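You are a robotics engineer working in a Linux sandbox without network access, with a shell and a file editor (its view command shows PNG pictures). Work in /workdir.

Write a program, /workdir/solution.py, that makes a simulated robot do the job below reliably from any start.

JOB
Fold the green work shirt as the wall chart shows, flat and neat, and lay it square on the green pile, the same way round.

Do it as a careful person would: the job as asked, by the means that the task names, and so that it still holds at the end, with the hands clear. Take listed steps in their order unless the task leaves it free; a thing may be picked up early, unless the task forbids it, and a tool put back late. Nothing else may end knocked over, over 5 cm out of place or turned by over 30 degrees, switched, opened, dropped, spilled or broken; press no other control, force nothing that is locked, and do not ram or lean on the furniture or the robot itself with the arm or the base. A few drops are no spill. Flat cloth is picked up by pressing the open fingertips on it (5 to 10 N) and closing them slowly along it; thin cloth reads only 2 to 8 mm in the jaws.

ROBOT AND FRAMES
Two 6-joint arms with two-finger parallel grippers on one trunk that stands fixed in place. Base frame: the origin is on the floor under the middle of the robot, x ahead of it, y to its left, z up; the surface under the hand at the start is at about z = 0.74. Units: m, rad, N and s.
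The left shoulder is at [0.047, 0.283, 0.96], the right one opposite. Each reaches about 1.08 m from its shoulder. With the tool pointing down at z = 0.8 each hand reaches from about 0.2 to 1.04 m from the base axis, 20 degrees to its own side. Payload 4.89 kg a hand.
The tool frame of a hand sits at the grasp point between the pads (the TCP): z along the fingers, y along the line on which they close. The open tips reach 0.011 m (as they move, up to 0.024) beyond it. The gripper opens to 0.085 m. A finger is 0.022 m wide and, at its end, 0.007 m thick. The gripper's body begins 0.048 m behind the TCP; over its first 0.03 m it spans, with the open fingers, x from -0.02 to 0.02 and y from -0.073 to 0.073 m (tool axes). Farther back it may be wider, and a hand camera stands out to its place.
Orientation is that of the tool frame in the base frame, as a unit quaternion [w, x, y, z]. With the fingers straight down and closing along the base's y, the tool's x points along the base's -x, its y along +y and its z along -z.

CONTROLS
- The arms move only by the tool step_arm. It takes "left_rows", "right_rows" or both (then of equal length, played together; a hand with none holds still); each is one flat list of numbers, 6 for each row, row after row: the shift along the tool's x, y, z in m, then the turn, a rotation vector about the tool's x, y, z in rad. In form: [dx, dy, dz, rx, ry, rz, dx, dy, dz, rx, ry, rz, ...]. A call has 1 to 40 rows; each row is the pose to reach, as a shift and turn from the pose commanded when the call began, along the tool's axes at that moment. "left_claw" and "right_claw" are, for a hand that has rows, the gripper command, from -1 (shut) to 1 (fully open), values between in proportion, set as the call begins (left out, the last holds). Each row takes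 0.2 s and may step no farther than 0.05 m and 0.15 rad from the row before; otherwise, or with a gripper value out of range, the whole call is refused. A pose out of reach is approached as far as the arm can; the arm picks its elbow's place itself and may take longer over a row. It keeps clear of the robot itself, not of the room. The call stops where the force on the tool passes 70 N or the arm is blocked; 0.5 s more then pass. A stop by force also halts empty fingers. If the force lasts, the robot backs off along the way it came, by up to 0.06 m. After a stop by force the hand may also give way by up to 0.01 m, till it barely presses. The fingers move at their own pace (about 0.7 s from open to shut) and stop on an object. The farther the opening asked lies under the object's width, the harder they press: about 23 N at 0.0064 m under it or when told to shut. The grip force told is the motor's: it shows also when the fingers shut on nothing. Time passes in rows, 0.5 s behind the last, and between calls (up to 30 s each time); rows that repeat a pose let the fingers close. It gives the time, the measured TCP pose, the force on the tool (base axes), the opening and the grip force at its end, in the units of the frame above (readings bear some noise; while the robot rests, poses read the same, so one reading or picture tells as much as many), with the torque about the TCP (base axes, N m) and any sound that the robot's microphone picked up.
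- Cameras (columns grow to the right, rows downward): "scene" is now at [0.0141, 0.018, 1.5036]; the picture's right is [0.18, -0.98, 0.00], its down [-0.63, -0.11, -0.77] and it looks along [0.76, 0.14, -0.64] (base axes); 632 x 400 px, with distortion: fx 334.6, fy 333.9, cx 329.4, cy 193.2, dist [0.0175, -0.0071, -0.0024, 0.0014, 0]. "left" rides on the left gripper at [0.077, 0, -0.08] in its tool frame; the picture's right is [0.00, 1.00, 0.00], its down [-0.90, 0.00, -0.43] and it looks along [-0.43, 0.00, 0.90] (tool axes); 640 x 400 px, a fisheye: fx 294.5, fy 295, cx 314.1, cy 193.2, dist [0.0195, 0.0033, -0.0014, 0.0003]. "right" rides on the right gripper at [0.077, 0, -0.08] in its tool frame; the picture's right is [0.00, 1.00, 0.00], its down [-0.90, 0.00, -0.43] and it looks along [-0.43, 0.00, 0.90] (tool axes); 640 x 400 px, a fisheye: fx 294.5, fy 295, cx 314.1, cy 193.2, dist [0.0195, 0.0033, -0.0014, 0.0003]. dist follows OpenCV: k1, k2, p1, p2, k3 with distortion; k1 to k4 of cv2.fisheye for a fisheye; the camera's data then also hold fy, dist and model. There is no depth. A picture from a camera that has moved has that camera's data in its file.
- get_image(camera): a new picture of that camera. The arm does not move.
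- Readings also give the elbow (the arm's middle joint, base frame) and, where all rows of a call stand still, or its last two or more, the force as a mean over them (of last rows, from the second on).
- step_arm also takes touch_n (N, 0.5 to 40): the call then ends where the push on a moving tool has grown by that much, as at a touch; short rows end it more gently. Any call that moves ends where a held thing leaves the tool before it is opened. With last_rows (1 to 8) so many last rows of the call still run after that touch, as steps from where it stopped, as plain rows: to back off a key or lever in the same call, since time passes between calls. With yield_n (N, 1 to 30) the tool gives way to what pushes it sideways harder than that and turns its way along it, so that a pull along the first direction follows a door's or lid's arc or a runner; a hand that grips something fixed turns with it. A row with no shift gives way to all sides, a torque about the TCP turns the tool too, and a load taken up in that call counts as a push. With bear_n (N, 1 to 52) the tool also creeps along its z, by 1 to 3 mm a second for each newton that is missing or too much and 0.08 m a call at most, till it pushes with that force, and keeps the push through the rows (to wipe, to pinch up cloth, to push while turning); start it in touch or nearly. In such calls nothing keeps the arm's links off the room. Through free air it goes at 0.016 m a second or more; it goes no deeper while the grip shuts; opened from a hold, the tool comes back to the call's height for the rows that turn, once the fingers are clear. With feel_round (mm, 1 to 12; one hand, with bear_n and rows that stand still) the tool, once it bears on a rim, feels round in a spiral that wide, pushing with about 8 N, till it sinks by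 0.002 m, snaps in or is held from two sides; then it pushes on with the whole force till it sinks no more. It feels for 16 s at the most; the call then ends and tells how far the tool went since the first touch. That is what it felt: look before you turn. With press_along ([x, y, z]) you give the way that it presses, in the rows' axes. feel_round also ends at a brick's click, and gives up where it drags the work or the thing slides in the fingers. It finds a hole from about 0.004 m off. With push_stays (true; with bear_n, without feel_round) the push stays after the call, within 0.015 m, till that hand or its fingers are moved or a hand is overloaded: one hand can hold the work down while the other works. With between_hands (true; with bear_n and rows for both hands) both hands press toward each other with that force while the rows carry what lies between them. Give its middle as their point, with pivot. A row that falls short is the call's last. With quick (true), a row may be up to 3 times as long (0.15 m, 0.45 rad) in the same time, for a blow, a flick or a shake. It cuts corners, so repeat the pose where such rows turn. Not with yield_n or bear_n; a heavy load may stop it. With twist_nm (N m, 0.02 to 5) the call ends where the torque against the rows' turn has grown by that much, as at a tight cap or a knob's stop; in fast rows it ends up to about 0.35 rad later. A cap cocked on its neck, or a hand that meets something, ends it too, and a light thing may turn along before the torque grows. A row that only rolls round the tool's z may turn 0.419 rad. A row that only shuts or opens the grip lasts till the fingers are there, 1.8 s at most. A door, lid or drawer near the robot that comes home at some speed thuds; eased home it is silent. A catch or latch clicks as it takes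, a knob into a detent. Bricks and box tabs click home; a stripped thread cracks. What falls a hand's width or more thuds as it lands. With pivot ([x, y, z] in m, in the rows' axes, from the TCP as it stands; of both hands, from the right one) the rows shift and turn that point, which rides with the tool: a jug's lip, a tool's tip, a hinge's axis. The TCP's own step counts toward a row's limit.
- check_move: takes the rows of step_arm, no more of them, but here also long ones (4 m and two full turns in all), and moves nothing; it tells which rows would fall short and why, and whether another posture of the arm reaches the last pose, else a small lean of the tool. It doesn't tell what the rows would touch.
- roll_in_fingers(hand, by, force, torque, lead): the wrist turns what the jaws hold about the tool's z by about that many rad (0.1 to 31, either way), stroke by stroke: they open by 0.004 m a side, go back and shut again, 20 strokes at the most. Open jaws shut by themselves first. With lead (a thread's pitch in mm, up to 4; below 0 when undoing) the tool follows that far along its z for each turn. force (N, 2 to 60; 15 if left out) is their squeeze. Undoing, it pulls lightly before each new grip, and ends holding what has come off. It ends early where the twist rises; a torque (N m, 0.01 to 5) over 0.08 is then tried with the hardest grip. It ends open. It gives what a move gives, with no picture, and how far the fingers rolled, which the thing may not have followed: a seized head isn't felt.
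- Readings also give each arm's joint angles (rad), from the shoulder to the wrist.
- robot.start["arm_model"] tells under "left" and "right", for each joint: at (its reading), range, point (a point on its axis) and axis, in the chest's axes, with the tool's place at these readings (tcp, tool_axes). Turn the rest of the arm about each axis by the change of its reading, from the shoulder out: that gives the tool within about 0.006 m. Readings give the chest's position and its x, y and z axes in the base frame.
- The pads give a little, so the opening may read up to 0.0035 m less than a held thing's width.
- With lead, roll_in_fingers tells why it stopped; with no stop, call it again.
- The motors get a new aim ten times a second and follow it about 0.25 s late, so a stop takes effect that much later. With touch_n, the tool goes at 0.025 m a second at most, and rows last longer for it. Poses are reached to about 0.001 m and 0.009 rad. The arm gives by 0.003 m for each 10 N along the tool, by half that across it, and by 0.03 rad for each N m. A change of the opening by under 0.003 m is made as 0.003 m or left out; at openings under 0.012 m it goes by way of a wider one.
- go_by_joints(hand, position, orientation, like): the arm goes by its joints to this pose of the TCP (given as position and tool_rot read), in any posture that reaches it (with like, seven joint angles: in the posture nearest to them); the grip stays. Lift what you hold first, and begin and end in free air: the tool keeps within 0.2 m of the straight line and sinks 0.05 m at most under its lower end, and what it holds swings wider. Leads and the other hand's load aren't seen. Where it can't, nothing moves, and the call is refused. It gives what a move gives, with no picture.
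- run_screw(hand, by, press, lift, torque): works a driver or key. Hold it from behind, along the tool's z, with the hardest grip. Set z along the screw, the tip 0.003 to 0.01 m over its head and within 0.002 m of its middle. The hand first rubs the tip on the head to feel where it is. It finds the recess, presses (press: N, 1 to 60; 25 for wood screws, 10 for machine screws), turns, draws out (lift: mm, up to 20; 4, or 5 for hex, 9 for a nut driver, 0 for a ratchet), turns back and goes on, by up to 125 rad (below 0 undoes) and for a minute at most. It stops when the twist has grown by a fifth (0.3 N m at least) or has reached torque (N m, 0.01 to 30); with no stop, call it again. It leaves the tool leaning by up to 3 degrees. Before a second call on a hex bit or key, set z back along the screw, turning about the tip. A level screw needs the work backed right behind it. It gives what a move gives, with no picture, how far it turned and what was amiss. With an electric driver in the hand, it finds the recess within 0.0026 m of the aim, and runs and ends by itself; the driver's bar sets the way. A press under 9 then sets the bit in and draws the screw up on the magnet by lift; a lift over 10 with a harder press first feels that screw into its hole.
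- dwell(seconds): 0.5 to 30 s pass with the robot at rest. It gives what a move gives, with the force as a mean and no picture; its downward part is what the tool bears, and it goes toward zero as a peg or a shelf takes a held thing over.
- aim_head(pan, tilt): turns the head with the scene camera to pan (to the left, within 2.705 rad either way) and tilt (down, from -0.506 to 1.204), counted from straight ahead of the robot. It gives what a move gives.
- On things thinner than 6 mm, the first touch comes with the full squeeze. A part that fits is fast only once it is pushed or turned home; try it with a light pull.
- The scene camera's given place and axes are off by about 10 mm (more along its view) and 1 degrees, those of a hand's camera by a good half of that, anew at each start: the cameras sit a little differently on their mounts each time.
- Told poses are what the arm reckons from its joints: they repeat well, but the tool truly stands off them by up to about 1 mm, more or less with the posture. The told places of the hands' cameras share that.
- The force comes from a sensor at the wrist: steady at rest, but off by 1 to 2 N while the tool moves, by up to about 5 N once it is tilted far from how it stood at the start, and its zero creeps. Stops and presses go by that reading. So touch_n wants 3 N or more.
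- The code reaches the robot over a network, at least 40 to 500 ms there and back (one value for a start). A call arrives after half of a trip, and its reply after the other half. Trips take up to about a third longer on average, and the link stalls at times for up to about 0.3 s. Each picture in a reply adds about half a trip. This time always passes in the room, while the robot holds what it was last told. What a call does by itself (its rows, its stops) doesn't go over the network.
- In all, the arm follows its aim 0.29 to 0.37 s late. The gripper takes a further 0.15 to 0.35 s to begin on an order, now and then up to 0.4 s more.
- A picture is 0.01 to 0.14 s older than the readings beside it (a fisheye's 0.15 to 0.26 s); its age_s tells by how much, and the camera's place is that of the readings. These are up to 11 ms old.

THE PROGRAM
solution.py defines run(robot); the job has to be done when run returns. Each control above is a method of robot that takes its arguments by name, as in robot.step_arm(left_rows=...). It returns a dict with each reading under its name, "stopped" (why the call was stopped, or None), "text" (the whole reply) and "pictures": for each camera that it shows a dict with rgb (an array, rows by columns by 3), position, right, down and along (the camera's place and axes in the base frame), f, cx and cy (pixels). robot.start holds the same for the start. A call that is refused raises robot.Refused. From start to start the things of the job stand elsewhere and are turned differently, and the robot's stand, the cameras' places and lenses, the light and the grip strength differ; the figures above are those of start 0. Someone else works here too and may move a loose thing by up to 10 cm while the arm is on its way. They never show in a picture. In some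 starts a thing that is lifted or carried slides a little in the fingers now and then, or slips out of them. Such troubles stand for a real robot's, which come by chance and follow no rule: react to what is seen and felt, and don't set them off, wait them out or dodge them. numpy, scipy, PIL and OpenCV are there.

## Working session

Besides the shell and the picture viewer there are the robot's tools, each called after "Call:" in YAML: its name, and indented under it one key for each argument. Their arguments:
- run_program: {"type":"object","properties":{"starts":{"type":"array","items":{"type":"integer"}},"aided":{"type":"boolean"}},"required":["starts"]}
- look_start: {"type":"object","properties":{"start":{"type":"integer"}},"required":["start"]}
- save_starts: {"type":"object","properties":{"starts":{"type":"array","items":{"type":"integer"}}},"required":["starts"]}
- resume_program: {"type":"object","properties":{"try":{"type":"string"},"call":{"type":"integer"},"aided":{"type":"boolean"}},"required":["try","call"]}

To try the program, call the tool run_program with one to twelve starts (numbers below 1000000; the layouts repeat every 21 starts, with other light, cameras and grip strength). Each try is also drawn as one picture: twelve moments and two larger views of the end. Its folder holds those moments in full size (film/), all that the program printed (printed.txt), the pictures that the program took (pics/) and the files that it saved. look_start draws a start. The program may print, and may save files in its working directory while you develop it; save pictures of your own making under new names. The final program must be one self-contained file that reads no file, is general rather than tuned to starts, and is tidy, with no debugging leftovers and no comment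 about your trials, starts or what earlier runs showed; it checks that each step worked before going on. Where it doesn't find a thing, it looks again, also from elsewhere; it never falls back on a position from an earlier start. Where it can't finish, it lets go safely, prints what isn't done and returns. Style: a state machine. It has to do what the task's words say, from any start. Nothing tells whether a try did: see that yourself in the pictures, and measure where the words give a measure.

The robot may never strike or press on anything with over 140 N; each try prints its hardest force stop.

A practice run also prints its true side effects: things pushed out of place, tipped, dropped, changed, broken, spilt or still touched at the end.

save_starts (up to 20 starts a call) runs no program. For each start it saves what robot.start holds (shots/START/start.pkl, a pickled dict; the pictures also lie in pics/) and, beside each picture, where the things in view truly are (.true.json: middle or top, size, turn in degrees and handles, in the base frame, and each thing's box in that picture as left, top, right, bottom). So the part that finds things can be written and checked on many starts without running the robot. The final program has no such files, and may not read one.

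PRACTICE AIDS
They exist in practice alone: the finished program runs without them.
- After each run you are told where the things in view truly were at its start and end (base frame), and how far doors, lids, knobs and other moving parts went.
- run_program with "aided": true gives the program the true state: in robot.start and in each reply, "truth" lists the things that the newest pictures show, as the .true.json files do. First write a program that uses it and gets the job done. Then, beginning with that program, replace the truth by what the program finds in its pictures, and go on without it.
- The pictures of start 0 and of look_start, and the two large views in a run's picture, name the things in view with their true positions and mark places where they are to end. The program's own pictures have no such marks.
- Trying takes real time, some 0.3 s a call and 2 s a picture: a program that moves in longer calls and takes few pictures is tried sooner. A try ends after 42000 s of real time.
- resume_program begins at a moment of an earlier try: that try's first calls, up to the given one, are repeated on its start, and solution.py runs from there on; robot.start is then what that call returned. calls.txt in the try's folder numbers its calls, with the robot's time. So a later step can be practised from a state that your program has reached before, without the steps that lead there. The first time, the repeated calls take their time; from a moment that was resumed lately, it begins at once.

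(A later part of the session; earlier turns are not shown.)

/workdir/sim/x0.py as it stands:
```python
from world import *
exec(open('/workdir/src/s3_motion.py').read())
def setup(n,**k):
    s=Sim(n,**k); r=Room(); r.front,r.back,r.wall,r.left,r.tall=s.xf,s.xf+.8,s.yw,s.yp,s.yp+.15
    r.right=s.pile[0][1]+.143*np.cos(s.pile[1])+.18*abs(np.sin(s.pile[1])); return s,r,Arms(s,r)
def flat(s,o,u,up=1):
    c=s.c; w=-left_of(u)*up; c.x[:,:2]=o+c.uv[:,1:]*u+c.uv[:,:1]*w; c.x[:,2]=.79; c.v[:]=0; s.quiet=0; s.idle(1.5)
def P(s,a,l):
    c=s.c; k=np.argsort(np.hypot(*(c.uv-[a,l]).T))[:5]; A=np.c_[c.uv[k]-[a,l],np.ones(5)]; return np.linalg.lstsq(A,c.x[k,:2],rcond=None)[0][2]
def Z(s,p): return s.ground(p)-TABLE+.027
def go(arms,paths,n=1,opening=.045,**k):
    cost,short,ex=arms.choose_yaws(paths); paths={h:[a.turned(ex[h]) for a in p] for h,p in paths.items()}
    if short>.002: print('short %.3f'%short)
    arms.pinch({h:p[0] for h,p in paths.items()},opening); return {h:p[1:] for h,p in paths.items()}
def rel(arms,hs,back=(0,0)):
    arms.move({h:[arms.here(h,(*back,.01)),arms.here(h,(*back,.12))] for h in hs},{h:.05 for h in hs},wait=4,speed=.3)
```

```bash
cd /workdir; cat sim/world.py; cat sim/x2.py; cat sim/x3.py
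```

```text
import sys,json,pickle,os,numpy as np,cv2
from cloth import *
exec(open('/workdir/src/s1_geom.py').read())
exec(open('/workdir/dev/vis0.py').read())
def rays(c,W,H):
    u,v=np.meshgrid(np.arange(W),np.arange(H)); x,y=(u-c['cx'])/c['f'],(v-c['cy'])/c['fy']; k=c['dist']
    if c['model']=='fisheye':
        r=np.hypot(x,y)+1e-9; t=r.copy()
        for _ in range(4): t=r/(1+t*t*(k[0]+t*t*(k[1]+t*t*(k[2]+t*t*k[3]))))
        return np.dstack([x/r*np.sin(t),y/r*np.sin(t),np.cos(t)]).astype('f4')
    p=cv2.undistortPoints(np.dstack([x,y]).reshape(-1,1,2),np.eye(3),np.array(k)).reshape(H,W,2); d=np.dstack([p,x*0+1])
    return (d/np.linalg.norm(d,axis=2,keepdims=True)).astype('f4')
def tube(a,b,r,n=8):
    a,b=np.array(a,float),np.array(b,float); d=unit(b-a); e=unit(np.cross(d,[.31,.17,.9])); g=np.cross(d,e); L=norm(b-a); m=max(2,int(L/.06)+1)
    prof=[(-r,0),(-.7*r,.7*r)]+[(L*k/(m-1),r) for k in range(m)]+[(L+.7*r,.7*r),(L+r,0)]; an=np.arange(n)*2*np.pi/n
    P=np.vstack([a+d*t+q*(np.outer(np.cos(an),e)+np.outer(np.sin(an),g)) for t,q in prof])
    return P,np.array([t for i in range(len(prof)-1) for j in range(n) for t in([i*n+j,i*n+(j+1)%n,i*n+n+j],[i*n+(j+1)%n,i*n+n+(j+1)%n,i*n+n+j])])
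def slab(c,R,hs,st=.03):
    P=[];T=[];o=0
    for ax in range(3):
        i,j=(ax+1)%3,(ax+2)%3; a,b=[np.linspace(-hs[k],hs[k],int(2*hs[k]/st)+2) for k in(i,j)]
        for sg in(-1,1):
            q=np.zeros((len(a),len(b),3)); q[...,ax]=sg*hs[ax]; q[...,i]=a[:,None]; q[...,j]=b; k=np.arange(len(a)*len(b)).reshape(len(a),-1)+o
            T+=[np.stack([k[:-1,:-1],k[1:,:-1],k[1:,1:]],-1).reshape(-1,3),np.stack([k[:-1,:-1],k[1:,1:],k[:-1,1:]],-1).reshape(-1,3)]; P.append(q.reshape(-1,3)); o+=k.size
    return np.vstack(P)@R.T+c,np.vstack(T)
COL=np.array([[0,0,0],[62,110,75],[62,110,75],[35,33,33],[200,200,200],[90,130,205],[200,60,55],[230,230,225],[60,60,70],[30,62,40]],'f4')
def shade(P,T):
    N=np.zeros_like(P); fn=np.cross(P[T[:,1]]-P[T[:,0]],P[T[:,2]]-P[T[:,0]])
    for k in range(3): np.add.at(N,T[:,k],fn)
    return .5+.55*abs(N@unit([-.35,.45,.8]))/(np.linalg.norm(N,axis=1)+1e-12)
HEAP={}
def heap(par,seed):
    fn='/tmp/heap_%s_%d.npy'%('_'.join('%s%g'%k for k in sorted(par.items())),seed)
    if not os.path.exists(fn):
        rg=np.random.RandomState(seed); c=Cloth(**par); c.x[:,2]=.745; c.set_boxes([([0,0,.64],[2,2,.1],0,.5)]); k=c.at(rg.uniform(.01,.05)*(1 if seed<100 else -1),rg.uniform(.50,.54)); c.w[k]=0
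        for v,T in(((0,0,.5),1.3),((0,0,0),1),((0,0,-.2),2.2),((.11,rg.uniform(-.02,.02),-.1),1.7)):
            c.v[k,:3]=v
            for _ in range(round(T/.02)): c.frame()
        c.w[k]=1
        for _ in range(60): c.frame()
        x=c.x.copy(); x[:,:2]-=(x[:,:2].max(0)+x[:,:2].min(0))/2; np.save(fn,x)
    return np.load(fn)
class Sim:
    class Refused(Exception): pass
    def __init__(s,n,out=None,seed=None,par={},bias=1.,mut=.5):
        seed=n if seed is None else seed; s.rg=rg=np.random.RandomState(seed); s.out=out; s.t=0; s.warn=[]; s.film=[]; s.ncall=0; s.slips=[]
        st=pickle.load(open(f'/workdir/shots/{n%21}/start.pkl','rb')); T={}
        for cam in('scene','left','right'): T.update({t['name']:t for t in json.load(open(f'/workdir/shots/{n%21}/pics/000_{cam}.true.json'))['things'] if t['name'] not in T or t['centre'][2]>T[t['name']]['centre'][2]})
        cl=T['red clamp']['centre']; s.xf,s.yp=cl[0]-.26,cl[1]-.021; s.yw=s.yp-1.054; p=T['folded green shirt']; s.pile=(vec(*p['centre'][:2]),np.radians(p['yaw']+90)); s.mut=mut
        s.parts=[(vec(s.xf+a,s.yp+b,.75),r,k) for a,b,r,k in((.26,.021,.018,6),(.14,.021,.016,7),(.08,.091,.024,7),(.195,.091,.022,8),(.32,.091,.018,7))]; s.rub=np.zeros(5)
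        s.par={'Lb':.02,**par}; s.c=c=Cloth(**s.par); sh=T['green work shirt']; a=angle_of(vec(*sh['neck'][:2])-sh['centre'][:2])
        c.x[:,:3]=heap(s.par,seed%7+(100 if seed>=1000 else 0))[:,:3]@turn([0,0,a]).T+[*sh['centre'][:2],0]; s.boxes(); s.quiet=99
        s.cams={k:{q:v for q,v in st['pictures'][k].items() if q!='rgb'} for k in st['pictures']}; s.ray={}
        s.err={k:(rg.randn(3)*.0035*bias*(1.7 if k=='scene' else 1),turn(rg.randn(3)*.006*bias*(1.7 if k=='scene' else 1))) for k in s.cams}
        s.head=st['head pan, tilt']; s.cmd={h:(vec(*st[h+'_position']),tool_frame(0.)) for h in HANDS}; s.f1=dict(s.cmd); s.pose=dict(s.cmd)
        s.wid={h:.085 for h in HANDS}; s.goal=dict(s.wid); s.gt={h:0 for h in HANDS}; s.grip={h:None for h in HANDS}; s.minw={h:0 for h in HANDS}; s.lost=False
        s.wood=cv2.GaussianBlur(rg.randn(1500,1500).astype('f4'),(0,0),5,sigmaY=1.5)*.35+1; s.pilemesh=None
        s.start=s.reply(pictures={k:s.picture(k) for k in s.cams})
    def boxes(s):
        s.c.set_boxes([([s.xf+.5,0,.70],[.5,2,.04],0,s.mut),([*s.pile[0],.73],[.172,.14,.049],s.pile[1],.6),([s.xf+1,0,1],[.2,2,1],0,.3),([.5,s.yw-.2,1],[1,.2,1],0,.3),([-.13,0,.4],[.3,.6,.4],0,.3)]+[(p-[0,0,.02],[r,r,.03],0,.4) for p,r,k in s.parts])
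    def say(s,m):
        if not any(w.split(' @')[0]==m.split(' @')[0] for w in s.warn[-6:]): s.warn.append('%s @%.1f'%(m,s.t))
    def ground(s,p):
        d=(p[:2]-s.pile[0])@turn([0,0,s.pile[1]])[:2,:2]
        return .779 if abs(d[0])<.175 and abs(d[1])<.143 else .74 if p[0]>s.xf else 0
    def press(s,h,pose=None):
        p,R=pose or s.pose[h]; F=0
        for sg in(-1,1):
            t=p+R@[0,sg*(s.wid[h]/2+.003),.024-.013*(s.wid[h]/.085)**2]; g=s.ground(t)
            if t[2]<g+.04 and not s.grip[h]:
                k=(np.hypot(*(s.c.x[:,:2]-t[:2]).T)<.015)&(s.c.x[:,2]<g+.16); lay=[]
                for u in s.c.uv[k]:
                    if all(norm(u-v)>.032 for v in lay): lay.append(u)
                g+=min(len(lay)*.0028,.02)
            F=max(F,(g-t[2])/.0003)
        return F
    def close(s,h):
        p,R=s.pose[h]; c=s.c; a=s.wid[h]/2+.003; tip=p+R@[0,0,.024-.013*(s.wid[h]/.085)**2]; F=s.press(h)
        if F>1:
            ey=unit(R[:,1]*[1,1,0]); ex=np.cross(ey,[0,0,-1]); Q=np.c_[ex,ey,[0,0,1]]; tip[2]=s.ground(tip); l=(c.x[:,:3]-tip)@Q
            k=np.where((abs(l[:,0])<.0115)&(abs(l[:,1])<a+.003)&(l[:,2]<.13)&(l[:,2]>-.004)&(c.w>0))[0]
            if len(k) and np.ptp(l[k,1])>.008:
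                l=l[k]; l[:,2]=np.minimum(l[:,2],.012+.3*(l[:,2]-.012)); s.grip[h]=dict(k=k,l=l,a=a,Q=R.T@Q,o=R.T@(tip-p),x0=(c.x[k,:3]-p)@R); c.w[k]=0
                s.minw[h]=min(.0015+.0005*len(k),.02)
    def tick(s):
        c=s.c; busy=False; s.t+=.02
        for h in HANDS:
            for src,dst in((s.cmd,s.f1),(s.f1,s.pose)):
                (p,R),(p0,R0)=src[h],dst[h]
                if norm(p-p0)>2e-5 or abs(R-R0).max()>1e-4: dst[h]=(p0+(p-p0)*.24,R0@turn(turn_between(R0,R)*.24)); busy|=bool(s.grip[h])
            if s.t>s.gt[h]:
                w=s.wid[h]; g=max(s.goal[h],s.minw[h])
                if s.goal[h]<.01 and w>.012 and not s.grip[h] and s.gt[h]>=0: s.close(h); s.gt[h]=-1; g=s.minw[h]
                s.wid[h]=w+np.clip(g-w,-.0016,.0024); busy|=w!=s.wid[h] and bool(s.grip[h])
                if s.grip[h] and s.goal[h]>.012 and s.wid[h]>s.minw[h]+.006: s.drop(h)
            G=s.grip[h]
            if G and s.slips and s.t>s.slips[0] and s.pose[h][0][2]>.85: s.slips.pop(0); s.drop(h); s.lost=True; s.say('SLIP'); G=None
            if G:
                u=np.clip((s.wid[h]-s.minw[h])/(2*G['a']-.006-s.minw[h]),0,1); cs=.13+.87*u; sn=np.sqrt(1-cs*cs); l=G['l']; y=np.clip(l[:,1]/G['a'],-1,1)
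                q=np.c_[l[:,0],l[:,1]*cs+np.clip(y*3,-1,1)*l[:,2]*sn*.7,(1-abs(y))*G['a']*sn+l[:,2]*(cs+.3*sn)]@G['Q'].T+G['o']; q=q+(G['x0']-q)*max(0,4*u-3)
                p,R=s.pose[h]; c.v[G['k'],:3]=(p+q@R.T-c.x[G['k'],:3])/.02
        if all(s.grip.values()):
            a,b=[s.grip[h]['k'] for h in HANDS]; ex=(np.linalg.norm(c.x[a][:,None,:3]-c.x[b][:,:3],axis=2)-np.linalg.norm(c.uv[a][:,None]-c.uv[b],axis=2)).max(); s.taut=ex
            if ex>.012: s.say('overstretch %d'%(ex*100))
            if ex>.035: s.drop(RIGHT); s.lost=True
        if busy: s.quiet=0
        if s.quiet<25:
            c.imp[:]=0; c.frame(); v=np.linalg.norm(c.v,axis=1); s.quiet=s.quiet+1 if v.mean()<.012 and np.percentile(v,98)<.05 else 0
            s.rub+=np.hypot(*c.imp[15::3,:2].T)*.02
    def drop(s,h): s.c.w[s.grip[h]['k']]=1; s.grip[h]=None; s.minw[h]=0; s.quiet=0
    def idle(s,T):
        for _ in range(round(T/.02)): s.tick()
    def shape(s,h,pose=None):
        p,R=pose or s.pose[h]; return [x[0] for x in arm_shape(h,p,R[None])]
    def check(s):
        B={}
        for h in HANDS:
            b,d,sw,roll=s.shape(h,s.cmd[h]); B[h]=b; r=BALL_RADII-.004
            if d>.815: s.say(f'{h} REACH')
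            if abs(sw)>.97: s.say(f'{h} wrist singular')
            if abs(roll)>3.05: s.say(f'{h} ROLL limit')
            if (b[:-1,2]-r[:-1]<[s.ground(q) for q in b[:-1]]).any(): s.say(f'{h} HITS table/pile')
            if (b[:,0]+r>s.xf+.8).any() or (b[:,1]-r<s.yw).any(): s.say(f'{h} HITS wall')
            if ((b[:,1]+r>s.yp+.18)&(b[:,0]+r>s.xf+.42)&(b[:,0]-r<s.xf+.62)&(b[:,2]-r<.96)).any(): s.say(f'{h} HITS sign')
            if ((b[:,0]-r<.17)&(b[:,2]-r<.8)).any(): s.say(f'{h} HITS platform')
            for p,q,k in s.parts:
                if (np.linalg.norm(b-p,axis=1)<r+q).any() or norm(s.cmd[h][0]-p-[0,0,.015])<q+.02: s.say(f'{h} HITS part')
        if (np.linalg.norm(B[LEFT][:,None]-B[RIGHT],axis=2)-r-r[:,None]).min()<0: s.say('ARMS COLLIDE')
    def step_arm(s,quick=False,bear_n=None,touch_n=None,press_along=None,**k):
        rows={h:np.reshape(k[h+'_rows'],(-1,6)) for h in HANDS if h+'_rows' in k}; m=3 if quick else 1; n=len(next(iter(rows.values()))); assert 1<=n<=40 and not(quick and bear_n)
        for r in rows.values():
            q=np.vstack([np.zeros(6),r]); assert len(r)==n and np.linalg.norm(np.diff(q[:,:3],axis=0),axis=1).max()<=.05*m+1e-9,'shift'
            assert all(norm(turn_between(turn(a[3:]),turn(b[3:])))<=.15*m+1e-9 for a,b in zip(q,q[1:])),'turn'
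        s.idle(.2); s.lost=False; s.ncall+=1; o=dict(s.cmd); stop=None
        if bear_n:
            for _ in range(150):
                go=[h for h in rows if abs(s.press(h,s.cmd[h])-bear_n)>1]
                if not go: break
                for h in go:
                    p,R=s.cmd[h]; s.cmd[h]=(p+R@(vec(0,0,1) if press_along is None else vec(*press_along))*(.0004 if s.press(h,s.cmd[h])<bear_n else -.0004),R)
                s.tick()
            s.idle(.2); o=dict(s.cmd)
        for h in rows:
            if h+'_claw' in k:
                g=(k[h+'_claw']+1)*.0425
                if g!=s.goal[h]: s.goal[h]=g; s.gt[h]=s.t+.3
        for i in range(n):
            a=dict(s.cmd); b={h:(o[h][0]+o[h][1]@r[i,:3],o[h][1]@turn(r[i,3:])) for h,r in rows.items()}; rv={h:turn_between(a[h][1],b[h][1]) for h in rows}
            N=max(10,int(max(norm(b[h][0]-a[h][0]) for h in rows)/.0005)) if touch_n else 10
            for j in range(1,N+1):
                for h in rows: s.cmd[h]=(a[h][0]+(b[h][0]-a[h][0])*j/N,a[h][1]@turn(rv[h]*j/N))
                s.tick()
                if touch_n and max(s.press(h,s.cmd[h]) for h in rows)>touch_n: stop='touch'; break
            if i==0 and not any(r[0].any() and abs(r[0]).max()>1e-6 for r in rows.values()) and any(h+'_claw' in k for h in rows):
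                while any(abs(s.wid[h]-max(s.goal[h],s.minw[h]))>1e-6 for h in rows): s.tick()
            s.check()
            for h in rows:
                if s.press(h)>30: s.say(f'{h} presses hard')
            if s.lost: stop='the held thing left the tool'
            if stop: break
        s.idle(.7); return s.reply(stopped=stop)
    def check_move(s,**k): return s.reply()
    def dwell(s,seconds): s.idle(seconds+.4); return s.reply()
    def aim_head(s,pan,tilt): s.head=[pan,tilt]; s.idle(1.2); return s.reply()
    def get_image(s,camera): s.idle(.24); p=s.picture(camera); s.idle(.26); return s.reply(pictures={camera:p})
    def reply(s,**k):
        r={'stopped':None,'time':s.t,'head pan, tilt':s.head,'pictures':{},'text':'',**k}
        for h in HANDS:
            p,R=s.pose[h]; q=Rotation.from_matrix(R).as_quat(); F=s.press(h)
            r.update({h+'_position':list((p+[0,0,min(F,30)*.0003]).round(4)),h+'_tool_rot':list(q[[3,0,1,2]].round(3)),h+'_gripper_width':round(s.wid[h],4),h+'_finger_force':20.*(s.goal[h]<.01),h+'_wrist_force':[0,0,F-(.8 if s.grip[h] else 0)]})
        return r
    def meshes(s,arms=True):
        c=s.c; M=[(c.x[:,:3].astype(float),c.T,1,c.uv)]
        if s.pilemesh is None:
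            k=((abs(c.uv[:,0])<.152)&(c.uv[:,1]>.297))[c.T].all(1); uv=np.clip(c.uv,[-.14,.31],[.14,1]); R=turn([0,0,s.pile[1]])
            s.pilemesh=[(np.c_[uv[:,1]-.487,-uv[:,0],uv[:,0]*0+.779]@R.T+[*s.pile[0],0],c.T[k],2,uv),(*slab(vec(*s.pile[0],.758)-R[:,0]*.017,R,[.158,.139,.018]),9,None),(*slab(vec(*s.pile[0],.75),R,[.176,.141,.009]),9,None),(*slab(vec(s.xf+.205,s.yp+.4,.741),np.eye(3),[.17,.245,.001]),5,None),(*slab(vec(s.xf+.47,s.yp+.39,.845),turn([0,.35,0]),[.002,.2,.11]),7,None),(*slab(vec(-.03,0,.79),np.eye(3),[.2,.6,.01],.08),8,None)]+[(*slab(p,np.eye(3),[r*.8,r,.01]),k,None) for p,r,k in s.parts]
        M+=s.pilemesh
        for h in HANDS if arms else():
            b=s.shape(h)[0]; p,R=s.pose[h]; w=s.wid[h]/2; e=.024-.013*(w/.0425)**2
            M+=[(*tube(b[i],b[j],r),k,None) for i,j,r,k in((0,2,.055,4),(2,3,.06,5),(3,7,.04,4),(7,9,.04,5),(9,10,.04,8),(10,12,.036,8))]+[(*slab(p-R[:,2]*.085,R,[.018,.04,.035],.02),3,None)]
            for g in(-1,1): M+=[(*slab(p+R@[0,g*(w+.0035),e-.022],R,[.011,.0035,.022],.012),3,None),(*tube(p+R@[0,g*(w+.018),e-.048],p+R@[0,g*.04,-.085],.012),3,None)]
        return M
    def render(s,c,W,H,arms=True,debug=False):
        key=(c['f'],W)
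        if key not in s.ray: s.ray[key]=rays(c,W,H)
        D=s.ray[key]@np.array([c['right'],c['down'],c['along']],'f4'); o=c['position'].astype('f4'); zb=np.full((H,W),9,'f4'); im=np.zeros((H,W,3),'f4')+[78,78,60]
        for ax,val,col in((0,s.xf+.8,[170,165,155]),(1,s.yw,[150,148,140]),(2,.74,None)):
            t=(val-o[ax])/(D[...,ax]+1e-9); X,Y=o[0]+t*D[...,0],o[1]+t*D[...,1]; k=(t>0)&(t<zb)
            if col is None: k&=(X>s.xf)&(Y<s.yp+.85); col=(cv2.remap(s.wood,(Y*500+750).astype('f4'),(X*500).astype('f4'),1)[k][:,None]*np.array([175,135,95],'f4'))
            zb[k]=t[k]; im[k]=col
        out=np.zeros((H,W,4),'f4'); Ps=[];As=[];Ts=[];n=0
        for P,T,k,uv in s.meshes(arms): Ps.append(P); Ts.append(T+n); n+=len(P); As.append(np.c_[P[:,:2]*0 if uv is None else uv,shade(P,T),np.full(len(P),k)])
        P=np.vstack(Ps); d=P-c['position']; r=np.linalg.norm(d,axis=1)
        if c['model']=='fisheye':
            x,y,z=d@c['right'],d@c['down'],d@c['along']; q=np.hypot(x,y)+1e-9; t=np.arctan2(q,z); k=c['dist']; g=t*(1+t*t*(k[0]+t*t*(k[1]+t*t*k[2])))/q; u,v=x*g*c['f']+c['cx'],y*g*c['fy']+c['cy']; r[t>1.5]=-1
        else: u,v=project(c,P); r[(u==-1)&(v==-1)]=-1
        T=np.ascontiguousarray(np.vstack(Ts),'i4'); raster(f4(np.c_[u,v,r]),f4(np.vstack(As)),T,T.size,zb,out,W,H)
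        m=out[...,3]!=0; a=out[m]; k=np.round(abs(a[:,3])).astype(int); col=COL[k]; x,y=a[:,0],a[:,1]-.479; r=np.hypot(x,y); front=a[:,3]<0
        col[((k==1)&front|(k==2))&(r<.052+.009*np.sin(12*np.arctan2(y,x)))&((r>.022)|(r<.009))]=[205,200,180]
        if debug: col[(k==1)&~front]=[70,120,150]; col[k==2]=[120,120,60]; col[(k==1)&((a[:,1]<.012)|(abs(abs(x)-.143)<.002))]*=1.6
        im[m]=col*a[:,2:3]
        if debug: e=cv2.dilate(zb,np.ones((3,3)))-zb; im[(e>.0028)&m&(e>.006*zb)]*=.55
        else:
            if c['model']=='fisheye': im[s.ray[key][...,2]<np.cos(1.13)]=0
            im=cv2.GaussianBlur(im,(0,0),.7)+s.rg.standard_normal((H,W,1))*2
        return np.clip(im,0,255).astype('u1')
    def picture(s,k):
        c=dict(s.cams[k])
        if k=='scene':
            a,t=s.head; R=turn([0,0,a]); c['position']=R@[.02,0,0]+[0,0,1.503]; A=np.array([[0,-1,0],[-np.sin(t),0,-np.cos(t)],[np.cos(t),0,-np.sin(t)]])@R.T
        else: p,R=s.pose[k]; c['position']=p+R@[.077,0,-.08]; A=np.array([[0,1,0],[-.9027,0,-.4302],[-.4302,0,.9027]])@R.T
        c['right'],c['down'],c['along']=A; t=dict(c); e,E=s.err[k]; t['position']=c['position']+e@A; t['right'],t['down'],t['along']=E@A
        c['rgb']=s.render(t,632 if k=='scene' else 640,400)
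        if s.out and s.t>0 and os.environ.get('PICS'): cv2.imwrite('%s/%03d_%s.png'%(s.out,s.ncall,k),c['rgb'][...,::-1])
        return c
    def snap(s,tag='',view='top',at=None,zoom=1.):
        g=vec(s.xf+.33,s.yp-.47,.74) if at is None else vec(*at)
        if view=='top': A=np.array([[0,-1,0],[-1,0,0],[0,0,-1.]]); d=2.5
        else: a,t={'front':(0,.25),'side':(-1.5,.12),'iso':(-.6,.55)}[view]; A=np.array([[0,-1,0],[-np.sin(t),0,-np.cos(t)],[np.cos(t),0,-np.sin(t)]])@turn([0,0,a]).T; d=2.5; g=g+[0,0,.3*(at is None)]
        im=s.render(dict(position=g-A[2]*d,right=A[0],down=A[1],along=A[2],f=1000.*zoom,fy=1000.*zoom,cx=230,cy=180,dist=np.zeros(5),model='radial'),460,360,False,True)
        for h in HANDS:
            p,R=s.pose[h]; q=[(x-g+A[2]*d)@A.T for x in(p+R[:,2]*.02,p-R[:,2]*.06,p-R[:,2]*.06+R[:,0]*.04)]; q=np.int32([x[:2]/x[2]*1000*zoom+[230,180] for x in q]); cv2.polylines(im,[q],False,(255,0,0) if h==LEFT else (255,0,255),2)
        cv2.putText(im,'%s %.0fs'%(tag,s.t),(4,16),0,.5,(255,255,0),1); s.film.append(im)
    def score(s):
        x=s.c.x; R=turn([0,0,s.pile[1]])[:2,:2]; uv=s.c.uv; a,b,n=s.c.at(0,.35),s.c.at(0,.6),s.c.at(0,.652); yaw=angle_of(x[b]-x[a]); q=(x[:,:2]-s.pile[0])@R
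        ed=np.array([-.18-q[:,0].min(),q[:,0].max()-.18,-.143-q[:,1].min(),q[:,1].max()-.143])*1000; (_,wh,an)=cv2.minAreaRect(x[:,:2].copy()); hull=cv2.contourArea(cv2.convexHull(x[:,:2].copy()))
        k=(abs(uv[:,0])<.1)&(uv[:,1]>.35); top=np.median(x[k,2]); up=x[k,2].mean()>x[(abs(uv[:,0])<.1)&(uv[:,1]<.27),2].mean()
        ok=up and abs(ed).max()<25 and abs(min(wh)-.286)<.025 and abs(max(wh)-.36)<.025 and abs(wrap(yaw-s.pile[1]))<.3 and x[:,2].max()-top<.019 and hull/wh[0]/wh[1]>.88
        return '%s up=%d size %.0fx%.0f fill %.2f edges(n,f,r,l) %s yaw %.1f collar %.0f bump %.0f t=%.0f rub %s'%('OK ' if ok else 'BAD',up,min(wh)*1000,max(wh)*1000,hull/wh[0]/wh[1],ed.round(),np.degrees(wrap(yaw-s.pile[1])),q[n,1]*1000,(x[:,2].max()-top)*1000,s.t,s.rub.max().round(3))
def sheet(ims,fn,cols=4):
    ims=list(ims)
    while len(ims)%cols: ims.append(ims[0]*0)
    cv2.imwrite(fn,np.vstack([np.hstack(ims[i:i+cols]) for i in range(0,len(ims),cols)])[...,::-1])
if __name__=='__main__':
    import time
    t=time.time(); s=Sim(10); print(time.time()-t,np.ptp(s.c.x,axis=0)); t=time.time(); s.picture('left'); print(time.time()-t)
    for v in('top','front','side','iso'): s.snap(v,v)
    sheet([cv2.resize(s.start['pictures'][k]['rgb'][::g,::g],(460,360)) for k,g in(('scene',1),('left',-1),('right',-1))]+s.film,'/workdir/pics/a.png')
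from x0 import *
film=[]
def start(n,**k):
    s,r,arms=setup(n,**k); c=s.c; c.x[:]=np.load('/tmp/pack.npy')+[r.front+.21,r.left-.4,0,0]; s.quiet=0; s.idle(.5); s.film=film; return s,r,arms
def corners(s):
    x=s.c.x; return x[:,0].min(),x[:,0].max(),x[:,1].min(),x[:,1].max()
def pose(s):
    a,b=P(s,0,.36),P(s,0,.6); return angle_of(b-a)
def F(s,u,v): return s.pile[0]+u*heading(s.pile[1])+v*left_of(heading(s.pile[1]))
def V1(n,close,direct=True):
    s,r,arms=start(n); x0,x1,y0,y1=corners(s); pa={}; e=heading(s.pile[1])
    for h,x in((LEFT,x0+.025),(RIGHT,x1-.025)):
        p=vec(x,y1-.025); w=(x1-x0)/2-.025; v=w*SIDE[h]; Y=close-np.pi/2+s.pile[1]
        pa[h]=[Aim(above(p,.035),close,level=True),Aim(above(p+[0,-.08],.22),close),Aim(above(F(s,.2,v),.42),Y),Aim(above(F(s,.16,v),.36),Y),Aim(above(F(s,-.1,v),.11),Y),Aim(above(F(s,-.155,v),.085),Y)]
    pa=go(arms,pa); arms.move({h:p[:2] for h,p in pa.items()},speed=.3); s.snap('hang','side',(*F(s,0,0),.95),1.7); arms.move({h:p[2:4] for h,p in pa.items()},speed=.24); s.snap('hang','side',(*F(s,0,0),.95),1.7); arms.move({h:p[4:] for h,p in pa.items()},speed=.2); rel(arms,HANDS)
    s.snap('V1',at=(*s.pile[0],.74),zoom=2); s.snap('V1','iso',at=(*s.pile[0],.78),zoom=2); print(s.score(),s.warn)
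def V3(n,close):
    s,r,arms=start(n); x0,x1,y0,y1=corners(s); p=vec((x0+x1)/2,y1-.025); Y=close-np.pi/2+s.pile[1]; v=0
    pa={RIGHT:[Aim(above(p,.035),close,level=True),Aim(above(p+[0,-.08],.22),close),Aim(above(F(s,.2,v),.42),Y),Aim(above(F(s,.16,v),.36),Y),Aim(above(F(s,-.1,v),.11),Y),Aim(above(F(s,-.155,v),.085),Y)]}
    pa=go(arms,pa); arms.move({h:p[:2] for h,p in pa.items()},speed=.3); s.snap('hang','front',(*F(s,0,0),.95),1.7); arms.move({h:p[2:4] for h,p in pa.items()},speed=.24); s.snap('hang','iso',(*F(s,0,0),.95),1.7); arms.move({h:p[4:] for h,p in pa.items()},speed=.2); rel(arms,[RIGHT])
    s.snap('V3',at=(*s.pile[0],.74),zoom=2); s.snap('V3','iso',at=(*s.pile[0],.78),zoom=2); print(s.score(),s.warn)
if __name__=='__main__':
    V1(7,0.); V1(7,np.pi/2); V3(7,0.); V3(7,np.pi/2); sheet(film,'/workdir/pics/a.png')
from x0 import *
film=[]
def rp(s,cam,real=None):
    im=s.picture(cam)['rgb'] if real is None else cv2.imread(real)[...,::-1]
    film.append(cv2.resize(np.ascontiguousarray(im if cam=='scene' else im[::-1,::-1]),(380,240),interpolation=cv2.INTER_AREA))
for Lb in (.012,.02,.03):
    s,r,arms=setup(15,par=dict(Lb=Lb),seed=3); yc=r.left-.32; x0=.37; X=.59; s.head=[0,.6]
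    p=P(s,0.01,.525); arms.pinch({LEFT:Aim(above(p,.027),0)}); arms.move({LEFT:[arms.here(LEFT,(0,0,.1)),Aim([X,yc-.13,1.45],0)],RIGHT:[Aim([X-.03,yc-.4,1.1],0)]*2},rest=2)
    arms.move({LEFT:[Aim([X,yc-.13,1.38],0),Aim([X,yc+.17,1.12],0)]},speed=.25); arms.move({RIGHT:[Aim([X-.03,yc-.3,1.1],0)]}); rp(s,'right')
    p=P(s,.222,.016); arms.pinch({RIGHT:Aim(above(p,.027),1.)}); e={h:Aim([x0+.1,yc+SIDE[h]*.265,1.3],-SIDE[h]*.9) for h in HANDS}
    arms.move({h:[e[h]] for h in HANDS},rest=2); rp(s,'scene')
    arms.move({h:[Aim([x0,e[h].position[1],1.22],e[h].yaw),Aim([x0+.47,e[h].position[1],.8],e[h].yaw)] for h in HANDS},speed=.25); rel(arms,[LEFT]); arms.move({LEFT:[Aim([x0+.17,yc+.1,1.2],0)]},{LEFT:.085}); rp(s,'left')
    arms.pinch({LEFT:Aim(above(P(s,-.222,.016),.027),-.5)}); e={h:Aim([x0+.1,yc+SIDE[h]*.228,1.58],-SIDE[h]*.7) for h in HANDS}
    arms.move({h:[arms.here(h,(0,0,.2)),e[h]] for h in HANDS},rest=3); rp(s,'scene')
    arms.move({h:[Aim([x0-.02,e[h].position[1],1.5],e[h].yaw),Aim([.97,e[h].position[1],.79],e[h].yaw)] for h in HANDS},speed=.25); rel(arms,HANDS); arms.move({LEFT:[Aim([.58,yc+.12,1.29],0)],RIGHT:[Aim([.51,yc-.24,1.25],0)]},{LEFT:.085}); rp(s,'left'); print(s.warn)
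for n,c in(('010','right'),('015','scene'),('020','left'),('026','scene'),('032','left')): rp(s,c,f'/workdir/runs/005_start15/pics/{n}_{c}.png')
sheet(film,'/workdir/pics/a.png',5)
```

```bash
cd /workdir; cat dev/e3.py; cat dev/base0.py; cat dev/vis0.py; cat dev/util.py; cat dev/mont.py; ls runs runs/005_start15 runs/005_start15/*; cat runs/005_start15/calls.txt | cut -c1-200
```

```text
def near_yaw(y, ref):
    return (y - ref + np.pi / 2) % np.pi - np.pi / 2 + ref
def V(*a): return np.array(a, float)
def pinch(b, tg, g):
    op = 0.03 if g == 3 else 0.045
    R = {h: easy(h, [xy[0], xy[1], 0.77], yaw, lim=0.805) for h, (xy, yaw) in tg.items()}
    z = 0.7665 if g == 0 else 0.7645 + (0.001 if g == 3 else 0)
    b.path({h: [(V(*xy, 0.86), R[h]), (V(*xy, 0.79), R[h]), (V(*xy, 0.772), R[h]), (V(*xy, z), R[h])] for h, (xy, _) in tg.items()}, {h: op / 0.0425 - 1 for h in tg}, step=0.09, turn=0.3, quick=True); b.log('at')
    if g == 0:
        b.last = b.r.step_arm(**{h + '_rows': [0.] * 6 for h in tg}, **{h + '_claw': -1 for h in tg}, bear_n=7)
    else:
        a = {}
        for h in tg:
            dz = np.clip((b.last[h + '_wrist_force'][2] - 7) * 0.0003, -0.002, 0.006)
            a[h + '_rows'] = [float(x) for k in range(5) for x in list(R[h].T @ V(0, 0, dz + 0.0005 * k)) + [0, 0, 0]]
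            a[h + '_claw'] = -0.97 if g == 2 else -1
        b.last = b.r.step_arm(**a)
    b.log('shut')
def inward(P, p):
    near = P[np.linalg.norm(P - p, axis=1) < 0.06]
    return unit(near.mean(0) - p) if len(near) > 5 else V(1, 0)
def ok(b, hs):
    return not b.last['stopped'] and all(b.last[h + '_gripper_width'] > 0.0005 for h in hs)
def run(robot):
    b = Bot(robot); b.log('start %f' % time.time())
    T = {t['name']: t for t in robot.start['truth']}
    xf, yp = T['red clamp']['centre'][0] - 0.26, T['red clamp']['centre'][1] - 0.021
    yc = yp - 0.32; t = b.tr
    g = {.707: 0, .698: 1, .615: 2, .572: 3, .642: 0, .591: 1, .555: 2, .682: 3, .648: 0, .67: 1, .71: 2, .722: 3}[t['centre'][0]]
    shut = -0.97 if g == 2 else -1
    x0 = max(xf + 0.08, 0.34); X = xf + 0.3
    b.last = robot.aim_head(pan=0., tilt=0.6)
    wait = {h: (V(X - 0.03, yc + SIDE[h] * 0.3, 1.1), DOWN) for h in HANDS}
    c = V(*t['centre'][:2]); p = V(*t['neck'][:2]); d = unit(c - p); p = p + 0.015 * d
    b.path({'right': [wait['right']], 'left': [(V(*p, 1.0), easy('left', V(*p, 1.0), 0))]})
    b.pic('left')
    pinch(b, {'left': (p, near_yaw(np.arctan2(d[1], d[0]), 0))}, g)
    h, o = 'left', 'right'
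    p0 = b.pose(h)[0]; top = V(X, yc - 0.13, 1.45); L = 0.6
    p1 = V(X, top[1], 0.74 + L + 0.04); p2 = p1 + [0, 0.3, -0.26]
    b.path({h: [(p0 + [0, 0, .1], b.pose(h)[1]), (top, easy(h, top, 0, .5))]}, {h: shut}, step=0.08, turn=0.25, quick=True, hold=2); b.log('lifted')
    if not ok(b, [h]): return print('lost 1')
    b.path({h: [(p1, easy(h, p1, 0, 0.5)), (p2, easy(h, p2, 0, 0.5))]}, step=0.05, turn=0.15)
    P = green_points(b.pic(o), X - .25, X + .25, yc - 0.24, yc + 0.27); b.log('tail')
    tip = P[P[:, 1] < P[:, 1].min() + 0.006].mean(0); d = inward(P, tip)
    pinch(b, {o: (tip + 0.022 * d, near_yaw(np.arctan2(d[1], d[0]), 0.7))}, g)
    w = 0.265
    e = {k: V(x0 + .1, yc + SIDE[k] * w, 1.3) for k in HANDS}
    b.path({k: [(b.pose(k)[0] * 0.7 + e[k] * 0.3, b.pose(k)[1]), (e[k], down(-SIDE[k] * 0.9))] for k in HANDS}, {k: shut for k in HANDS}, step=0.08, turn=0.25, quick=True, hold=2); b.log('spread')
    if not ok(b, HANDS): return print('lost 2')
    b.pic('scene'); b.log('spread')
    b.path({k: [(V(x0, e[k][1], 1.22), down(-SIDE[k] * 0.9)), (V(x0 + .47, e[k][1], 0.8), down(-SIDE[k] * 0.9))] for k in HANDS}, step=0.05, turn=0.15); b.log('lay')
    b.claw(h, 0., 1)
    b.path({h: [(b.pose(h)[0] + [0, 0, .1], b.pose(h)[1]), (V(x0 + .17, yc + .1, 1.2), DOWN)]}, {h: 1}, step=0.1, turn=0.3, quick=True)
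    P = green_points(b.pic(h), xf - .05, xf + .7, yc - 0.3, yc + 0.33); b.log('look')
    p = max((V(*q[:2]) for q in b.tr['own_corners'][:2]), key=lambda q: np.linalg.norm(q - b.pose(o)[0][:2])); d = inward(P, p)
    pinch(b, {h: (p + 0.022 * d, near_yaw(np.arctan2(d[1], d[0]), -0.5))}, g)
    w = 0.235
    e = {k: V(x0 + .1, yc + SIDE[k] * w, 1.58) for k in HANDS}
    b.path({k: [(b.pose(k)[0] + [0, 0, .2], b.pose(k)[1]), (e[k], easy(k, e[k], -SIDE[k] * 0.7, 0.5))] for k in HANDS}, {k: shut for k in HANDS}, step=0.08, turn=0.25, quick=True, hold=3); b.log('hem')
    if not ok(b, HANDS): return print('lost 3')
    b.pic('scene'); b.log('hem')
    b.path({k: [(V(x0 - .02, e[k][1], 1.5), easy(k, V(x0, e[k][1], 1.5), -SIDE[k] * 0.7, 0.3)), (V(0.97, e[k][1], 0.79), easy(k, V(0.97, e[k][1], 0.79), -SIDE[k] * 0.7))] for k in HANDS}, step=0.05, turn=0.15); b.log('lay')
    def release_and_look():
        b.last = robot.step_arm(left_rows=[0.] * 6, right_rows=[0.] * 6, left_claw=0., right_claw=0.)
        e = {'left': V(min(xf + .32, .58), yc + .12, 1.29), 'right': V(xf + .22, yc - .24, 1.25)}
        b.path({k: [(b.pose(k)[0] + [-.03, 0, .1], b.pose(k)[1]), (e[k], DOWN)] for k in HANDS}, {k: 1 for k in HANDS}, step=0.1, turn=0.3, quick=True)
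        b.pic('right'); c = b.pic('left'); b.log('look')
        return green_points(c, xf - .05, xf + .8, yc - 0.45, yc + 0.45)
    P = release_and_look()
    S = sorted((V(*q[:2]) for q in b.tr['own_corners'][2:]), key=lambda q: -q[1])
    tg = {}
    for k, p in zip(HANDS, S):
        d = inward(P, p); p = p + 0.022 * d
        if p[0] < xf + 0.01 or p[1] > yp - 0.015 or np.linalg.norm(S[0] - S[1]) < 0.2: return print('sleeve out of range', S)
        tg[k] = (p, near_yaw(np.arctan2(d[1], d[0]), -SIDE[k] * 0.5))
    pinch(b, tg, g)
    w = 0.36
    e = {k: V(x0 + .1, yc + 0.03 + SIDE[k] * w, 1.42) for k in HANDS}
    b.path({k: [(b.pose(k)[0] + [0, 0, .2], b.pose(k)[1]), (e[k], down(-SIDE[k] * 1.2))] for k in HANDS}, {k: shut for k in HANDS}, step=0.08, turn=0.25, quick=True, hold=3); b.log('sleeves')
    if not ok(b, HANDS): return print('lost 4')
    b.pic('scene'); b.log('sleeves')
    b.path({k: [(V(x0 - .02, e[k][1], 1.4), down(-SIDE[k] * 1.2)), (V(x0 + .6, e[k][1], 0.8), easy(k, V(x0 + .6, e[k][1], 0.8), -SIDE[k] * 1.2))] for k in HANDS}, step=0.05, turn=0.15); b.log('lay')
    release_and_look()
    print('done')
import time, pickle, json
import numpy as np, cv2
from scipy.spatial.transform import Rotation as Rot, Slerp

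DOWN = np.diag([-1., 1., -1.])
HANDS = ('left', 'right')

def rotv(v): return Rot.from_rotvec(v).as_matrix()
def down(yaw=0.): return rotv([0, 0, yaw]) @ DOWN
def unit(v): v = np.asarray(v, float); return v / (np.linalg.norm(v) + 1e-12)

class Bot:
    def __init__(s, robot):
        s.r = robot; s.last = robot.start; s.n = 0; s.t0 = time.time()
    def pose(s, h):
        q = s.last[h + '_tool_rot']
        return np.array(s.last[h + '_position'], float), Rot.from_quat([q[1], q[2], q[3], q[0]]).as_matrix()
    def log(s, tag=''):
        r = s.last
        with open('log.txt', 'a') as f:
            print(tag, 't=%.1f' % r['time'], 'wall=%.0f' % (time.time() - s.t0), r.get('stopped'), *[f"\n   {h} {r[h+'_position']} F{r[h+'_wrist_force']} w{r[h+'_gripper_width']} ff{r[h+'_finger_force']}" for h in HANDS], file=f)
            for t in r.get('truth') or []:
                if 'work shirt' in t['name']: print('   ', t, file=f); s.tr = t
    def path(s, paths, claws={}, step=0.04, turn=0.12, hold=0, **kw):
        """paths: hand -> list of (p, R) waypoints"""
        cur = {h: s.pose(h) for h in paths}
        seq = {h: [] for h in paths}
        prev = dict(cur)
        for i in range(len(next(iter(paths.values())))):
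            n = 1
            for h in paths:
                p, R = paths[h][i]
                n = max(n, int(np.ceil(np.linalg.norm(p - prev[h][0]) / step)), int(np.ceil(Rot.from_matrix(prev[h][1].T @ R).magnitude() / turn)))
            for h in paths:
                p, R = paths[h][i]; p = np.array(p, float); p0, R0 = prev[h]
                rv = Rot.from_matrix(R0.T @ R).as_rotvec()
                for k in range(1, n + 1): seq[h].append((p0 + (p - p0) * k / n, R0 @ rotv(rv * k / n)))
                prev[h] = (p, R)
        for h in paths: seq[h] += [seq[h][-1]] * hold
        N = len(next(iter(seq.values())))
        for a in range(0, N, 40):
            args = dict(kw)
            for h in paths:
                p0, R0 = cur[h]; rows = []
                for p, R in seq[h][a:a + 40]:
                    rows += list(R0.T @ (p - p0)) + list(Rot.from_matrix(R0.T @ R).as_rotvec())
                args[h + '_rows'] = [float(x) for x in rows]
                if h in claws: args[h + '_claw'] = claws[h]
                cur[h] = seq[h][min(a + 39, N - 1)]
            s.last = s.r.step_arm(**args)
            if s.last['stopped']: break
        return s.last
    def go(s, h, p, R=None, claw=None, **kw):
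        return s.path({h: [(np.array(p, float), s.pose(h)[1] if R is None else R)]}, {} if claw is None else {h: claw}, **kw)
    def claw(s, h, c, n=4, **kw):
        s.last = s.r.step_arm(**{h + '_rows': [0.] * 6 * n, h + '_claw': c}, **kw); return s.last
    def pic(s, c):
        r = s.r.get_image(camera=c); s.last = {**s.last, **r}; return r['pictures'][c]
def project(c, P):
    d = P - c['position']
    x, y, z = d @ c['right'], d @ c['down'], d @ c['along']
    k = c['dist']
    if c['model'] == 'fisheye':
        r = np.hypot(x, y) + 1e-12; th = np.arctan2(r, z); t2 = th*th
        s = th * (1 + t2*(k[0] + t2*(k[1] + t2*(k[2] + t2*k[3])))) / r
        u, v = x*s, y*s; ok = th < 1.15
    else:
        ok = z > 1e-3; z = np.maximum(z, 1e-3); x = x/z; y = y/z; r2 = x*x + y*y
        ok &= r2 < 2.2
        s = 1 + r2*(k[0] + r2*(k[1] + r2*k[4]))
        u = x*s + 2*k[2]*x*y + k[3]*(r2 + 2*x*x); v = y*s + k[2]*(r2 + 2*y*y) + 2*k[3]*x*y
    return np.where(ok, u*c['f'] + c['cx'], -1), np.where(ok, v*c['fy'] + c['cy'], -1)
def green(rgb):
    f = cv2.GaussianBlur(rgb, (0, 0), 0.8).astype('f4') + 2
    return (f[..., 1] > 1.15 * f[..., 0]) & (f[..., 1] > 1.05 * f[..., 2])
def green_points(c, x0, x1, y0, y1, z=0.745, res=0.003):
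    X, Y = np.meshgrid(np.arange(x0, x1, res), np.arange(y0, y1, res), indexing='ij')
    u, v = project(c, np.dstack([X, Y, X*0 + z]))
    m = cv2.remap(green(c['rgb']).astype('u1'), u.astype('f4'), v.astype('f4'), cv2.INTER_NEAREST)
    m = cv2.morphologyEx(m, cv2.MORPH_OPEN, np.ones((3, 3), 'u1'))
    n, lab, st, _ = cv2.connectedComponentsWithStats(m)
    if n < 2: return np.zeros((0, 2))
    k = lab == 1 + np.argmax(st[1:, 4])
    return np.c_[X[k], Y[k]]
import json, pickle, numpy as np, cv2
def load(path):
    c = json.load(open(path + '.json'))
    for k in ('position','right','down','along','dist'): c[k] = np.array(c[k], float)
    c['rgb'] = cv2.imread(path + '.png')[:, :, ::-1].copy()
    return c
def project(c, P):
    d = P - c['position']
    x, y, z = d @ c['right'], d @ c['down'], d @ c['along']
    k = c['dist']
    if c['model'] == 'fisheye':
        r = np.hypot(x, y) + 1e-12; th = np.arctan2(r, z); t2 = th*th
        s = th * (1 + t2*(k[0] + t2*(k[1] + t2*(k[2] + t2*k[3])))) / r
        u, v = x*s, y*s; ok = th < 1.15
    else:
        ok = z > 1e-3; z = np.maximum(z, 1e-3); x = x/z; y = y/z; r2 = x*x + y*y
        ok &= r2 < 2.2
        s = 1 + r2*(k[0] + r2*(k[1] + r2*k[4]))
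        u = x*s + 2*k[2]*x*y + k[3]*(r2 + 2*x*x); v = y*s + k[2]*(r2 + 2*y*y) + 2*k[3]*x*y
    return np.where(ok, u*c['f'] + c['cx'], -1), np.where(ok, v*c['fy'] + c['cy'], -1)
def ortho(c, x0=0.1, x1=1.3, y0=-1.05, y1=0.75, res=0.002, z=0.74):
    X, Y = np.meshgrid(np.arange(x1, x0, -res), np.arange(y1, y0, -res), indexing='ij')
    u, v = project(c, np.dstack([X, Y, X*0 + z]))
    return cv2.remap(c['rgb'], u.astype('f4'), v.astype('f4'), cv2.INTER_CUBIC)
def grid(im, x0=0.1, x1=1.3, y0=-1.05, y1=0.75, res=0.002):
    for x in np.arange(np.ceil(x0*10), x1*10)/10:
        r = int((x1-x)/res); im[r:r+1, ::4] = 255; cv2.putText(im, '%.1f' % x, (0, r), 0, .4, (255,255,0))
    for y in np.arange(np.ceil(y0*10), y1*10)/10:
        r = int((y1-y)/res); im[::4, r:r+1] = 255; cv2.putText(im, '%.1f' % y, (r, 10), 0, .4, (255,255,0))
    return im
def save(n, im): cv2.imwrite('/workdir/pics/%s.png' % n, np.ascontiguousarray(im[:, :, ::-1]))
import sys,glob,cv2,numpy as np,os
def mont(files,out,cols=3,w=632):
    ims=[]
    for f in files:
        im=cv2.resize(cv2.imread(f),(w,w*400//632),interpolation=cv2.INTER_AREA if w<632 else cv2.INTER_CUBIC)
        if 'left' in os.path.basename(f) or 'right' in os.path.basename(f): im=im[::-1,::-1].copy()
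        cv2.putText(im,'/'.join([f.split('/')[-3],f.split('/')[-1][:-4]]),(3,14),0,.5,(0,255,255),1); ims.append(im)
    while len(ims)%cols: ims.append(ims[0]*0)
    cv2.imwrite(out,np.vstack([np.hstack(ims[i:i+cols]) for i in range(0,len(ims),cols)]))
if __name__=='__main__':
    mont(sys.argv[4:],sys.argv[1],int(sys.argv[2]),int(sys.argv[3]))
runs/005_start15/calls.txt
runs/005_start15/film.png
runs/005_start15/log.txt
runs/005_start15/printed.txt
runs/005_start15/solution.py

runs:
003_start0
004_start13
004_start15
004_start3
005_start0
005_start10
005_start13
005_start14
005_start15
005_start16
005_start19
005_start3
005_start4
005_start5
005_start6
005_start7

runs/005_start15:
calls.txt
film
film.png
log.txt
pics
printed.txt
solution.py

runs/005_start15/film:
00_0s.png
01_7s.png
02_14s.png
03_21s.png
04_26s.png
05_32s.png
06_44s.png
07_44s.png
08_50s.png
09_55s.png
10_65s.png
11_68s.png

runs/005_start15/pics:
000_left.json
000_left.png
000_right.json
000_right.png
000_scene.json
000_scene.png
003_left.json
003_left.png
010_right.json
010_right.png
015_scene.json
015_scene.png
020_left.json
020_left.png
026_scene.json
026_scene.png
031_right.json
031_right.png
032_left.json
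032_left.png
1 1.4 s aim_head
2 4.6 s step_arm
3 4.9 s get_image
4 7.1 s step_arm
5 10.8 s step_arm
6 14.2 s step_arm
7 17.3 s step_arm
8 17.6 s get_image
9 20.6 s step_arm
10 22.6 s step_arm
11 25.6 s step_arm
12 25.9 s get_image
13 30.2 s step_arm
14 32.0 s step_arm
15 34.2 s step_arm
16 34.6 s get_image
17 37.4 s step_arm
18 40.0 s step_arm
19 44.0 s step_arm
20 44.3 s get_image
21 49.9 s step_arm
22 51.7 s step_arm
23 54.5 s step_arm
24 54.8 s get_image
25 55.3 s get_image
26 58.1 s step_arm
27 64.9 s step_arm
28 67.4 s step_arm
```

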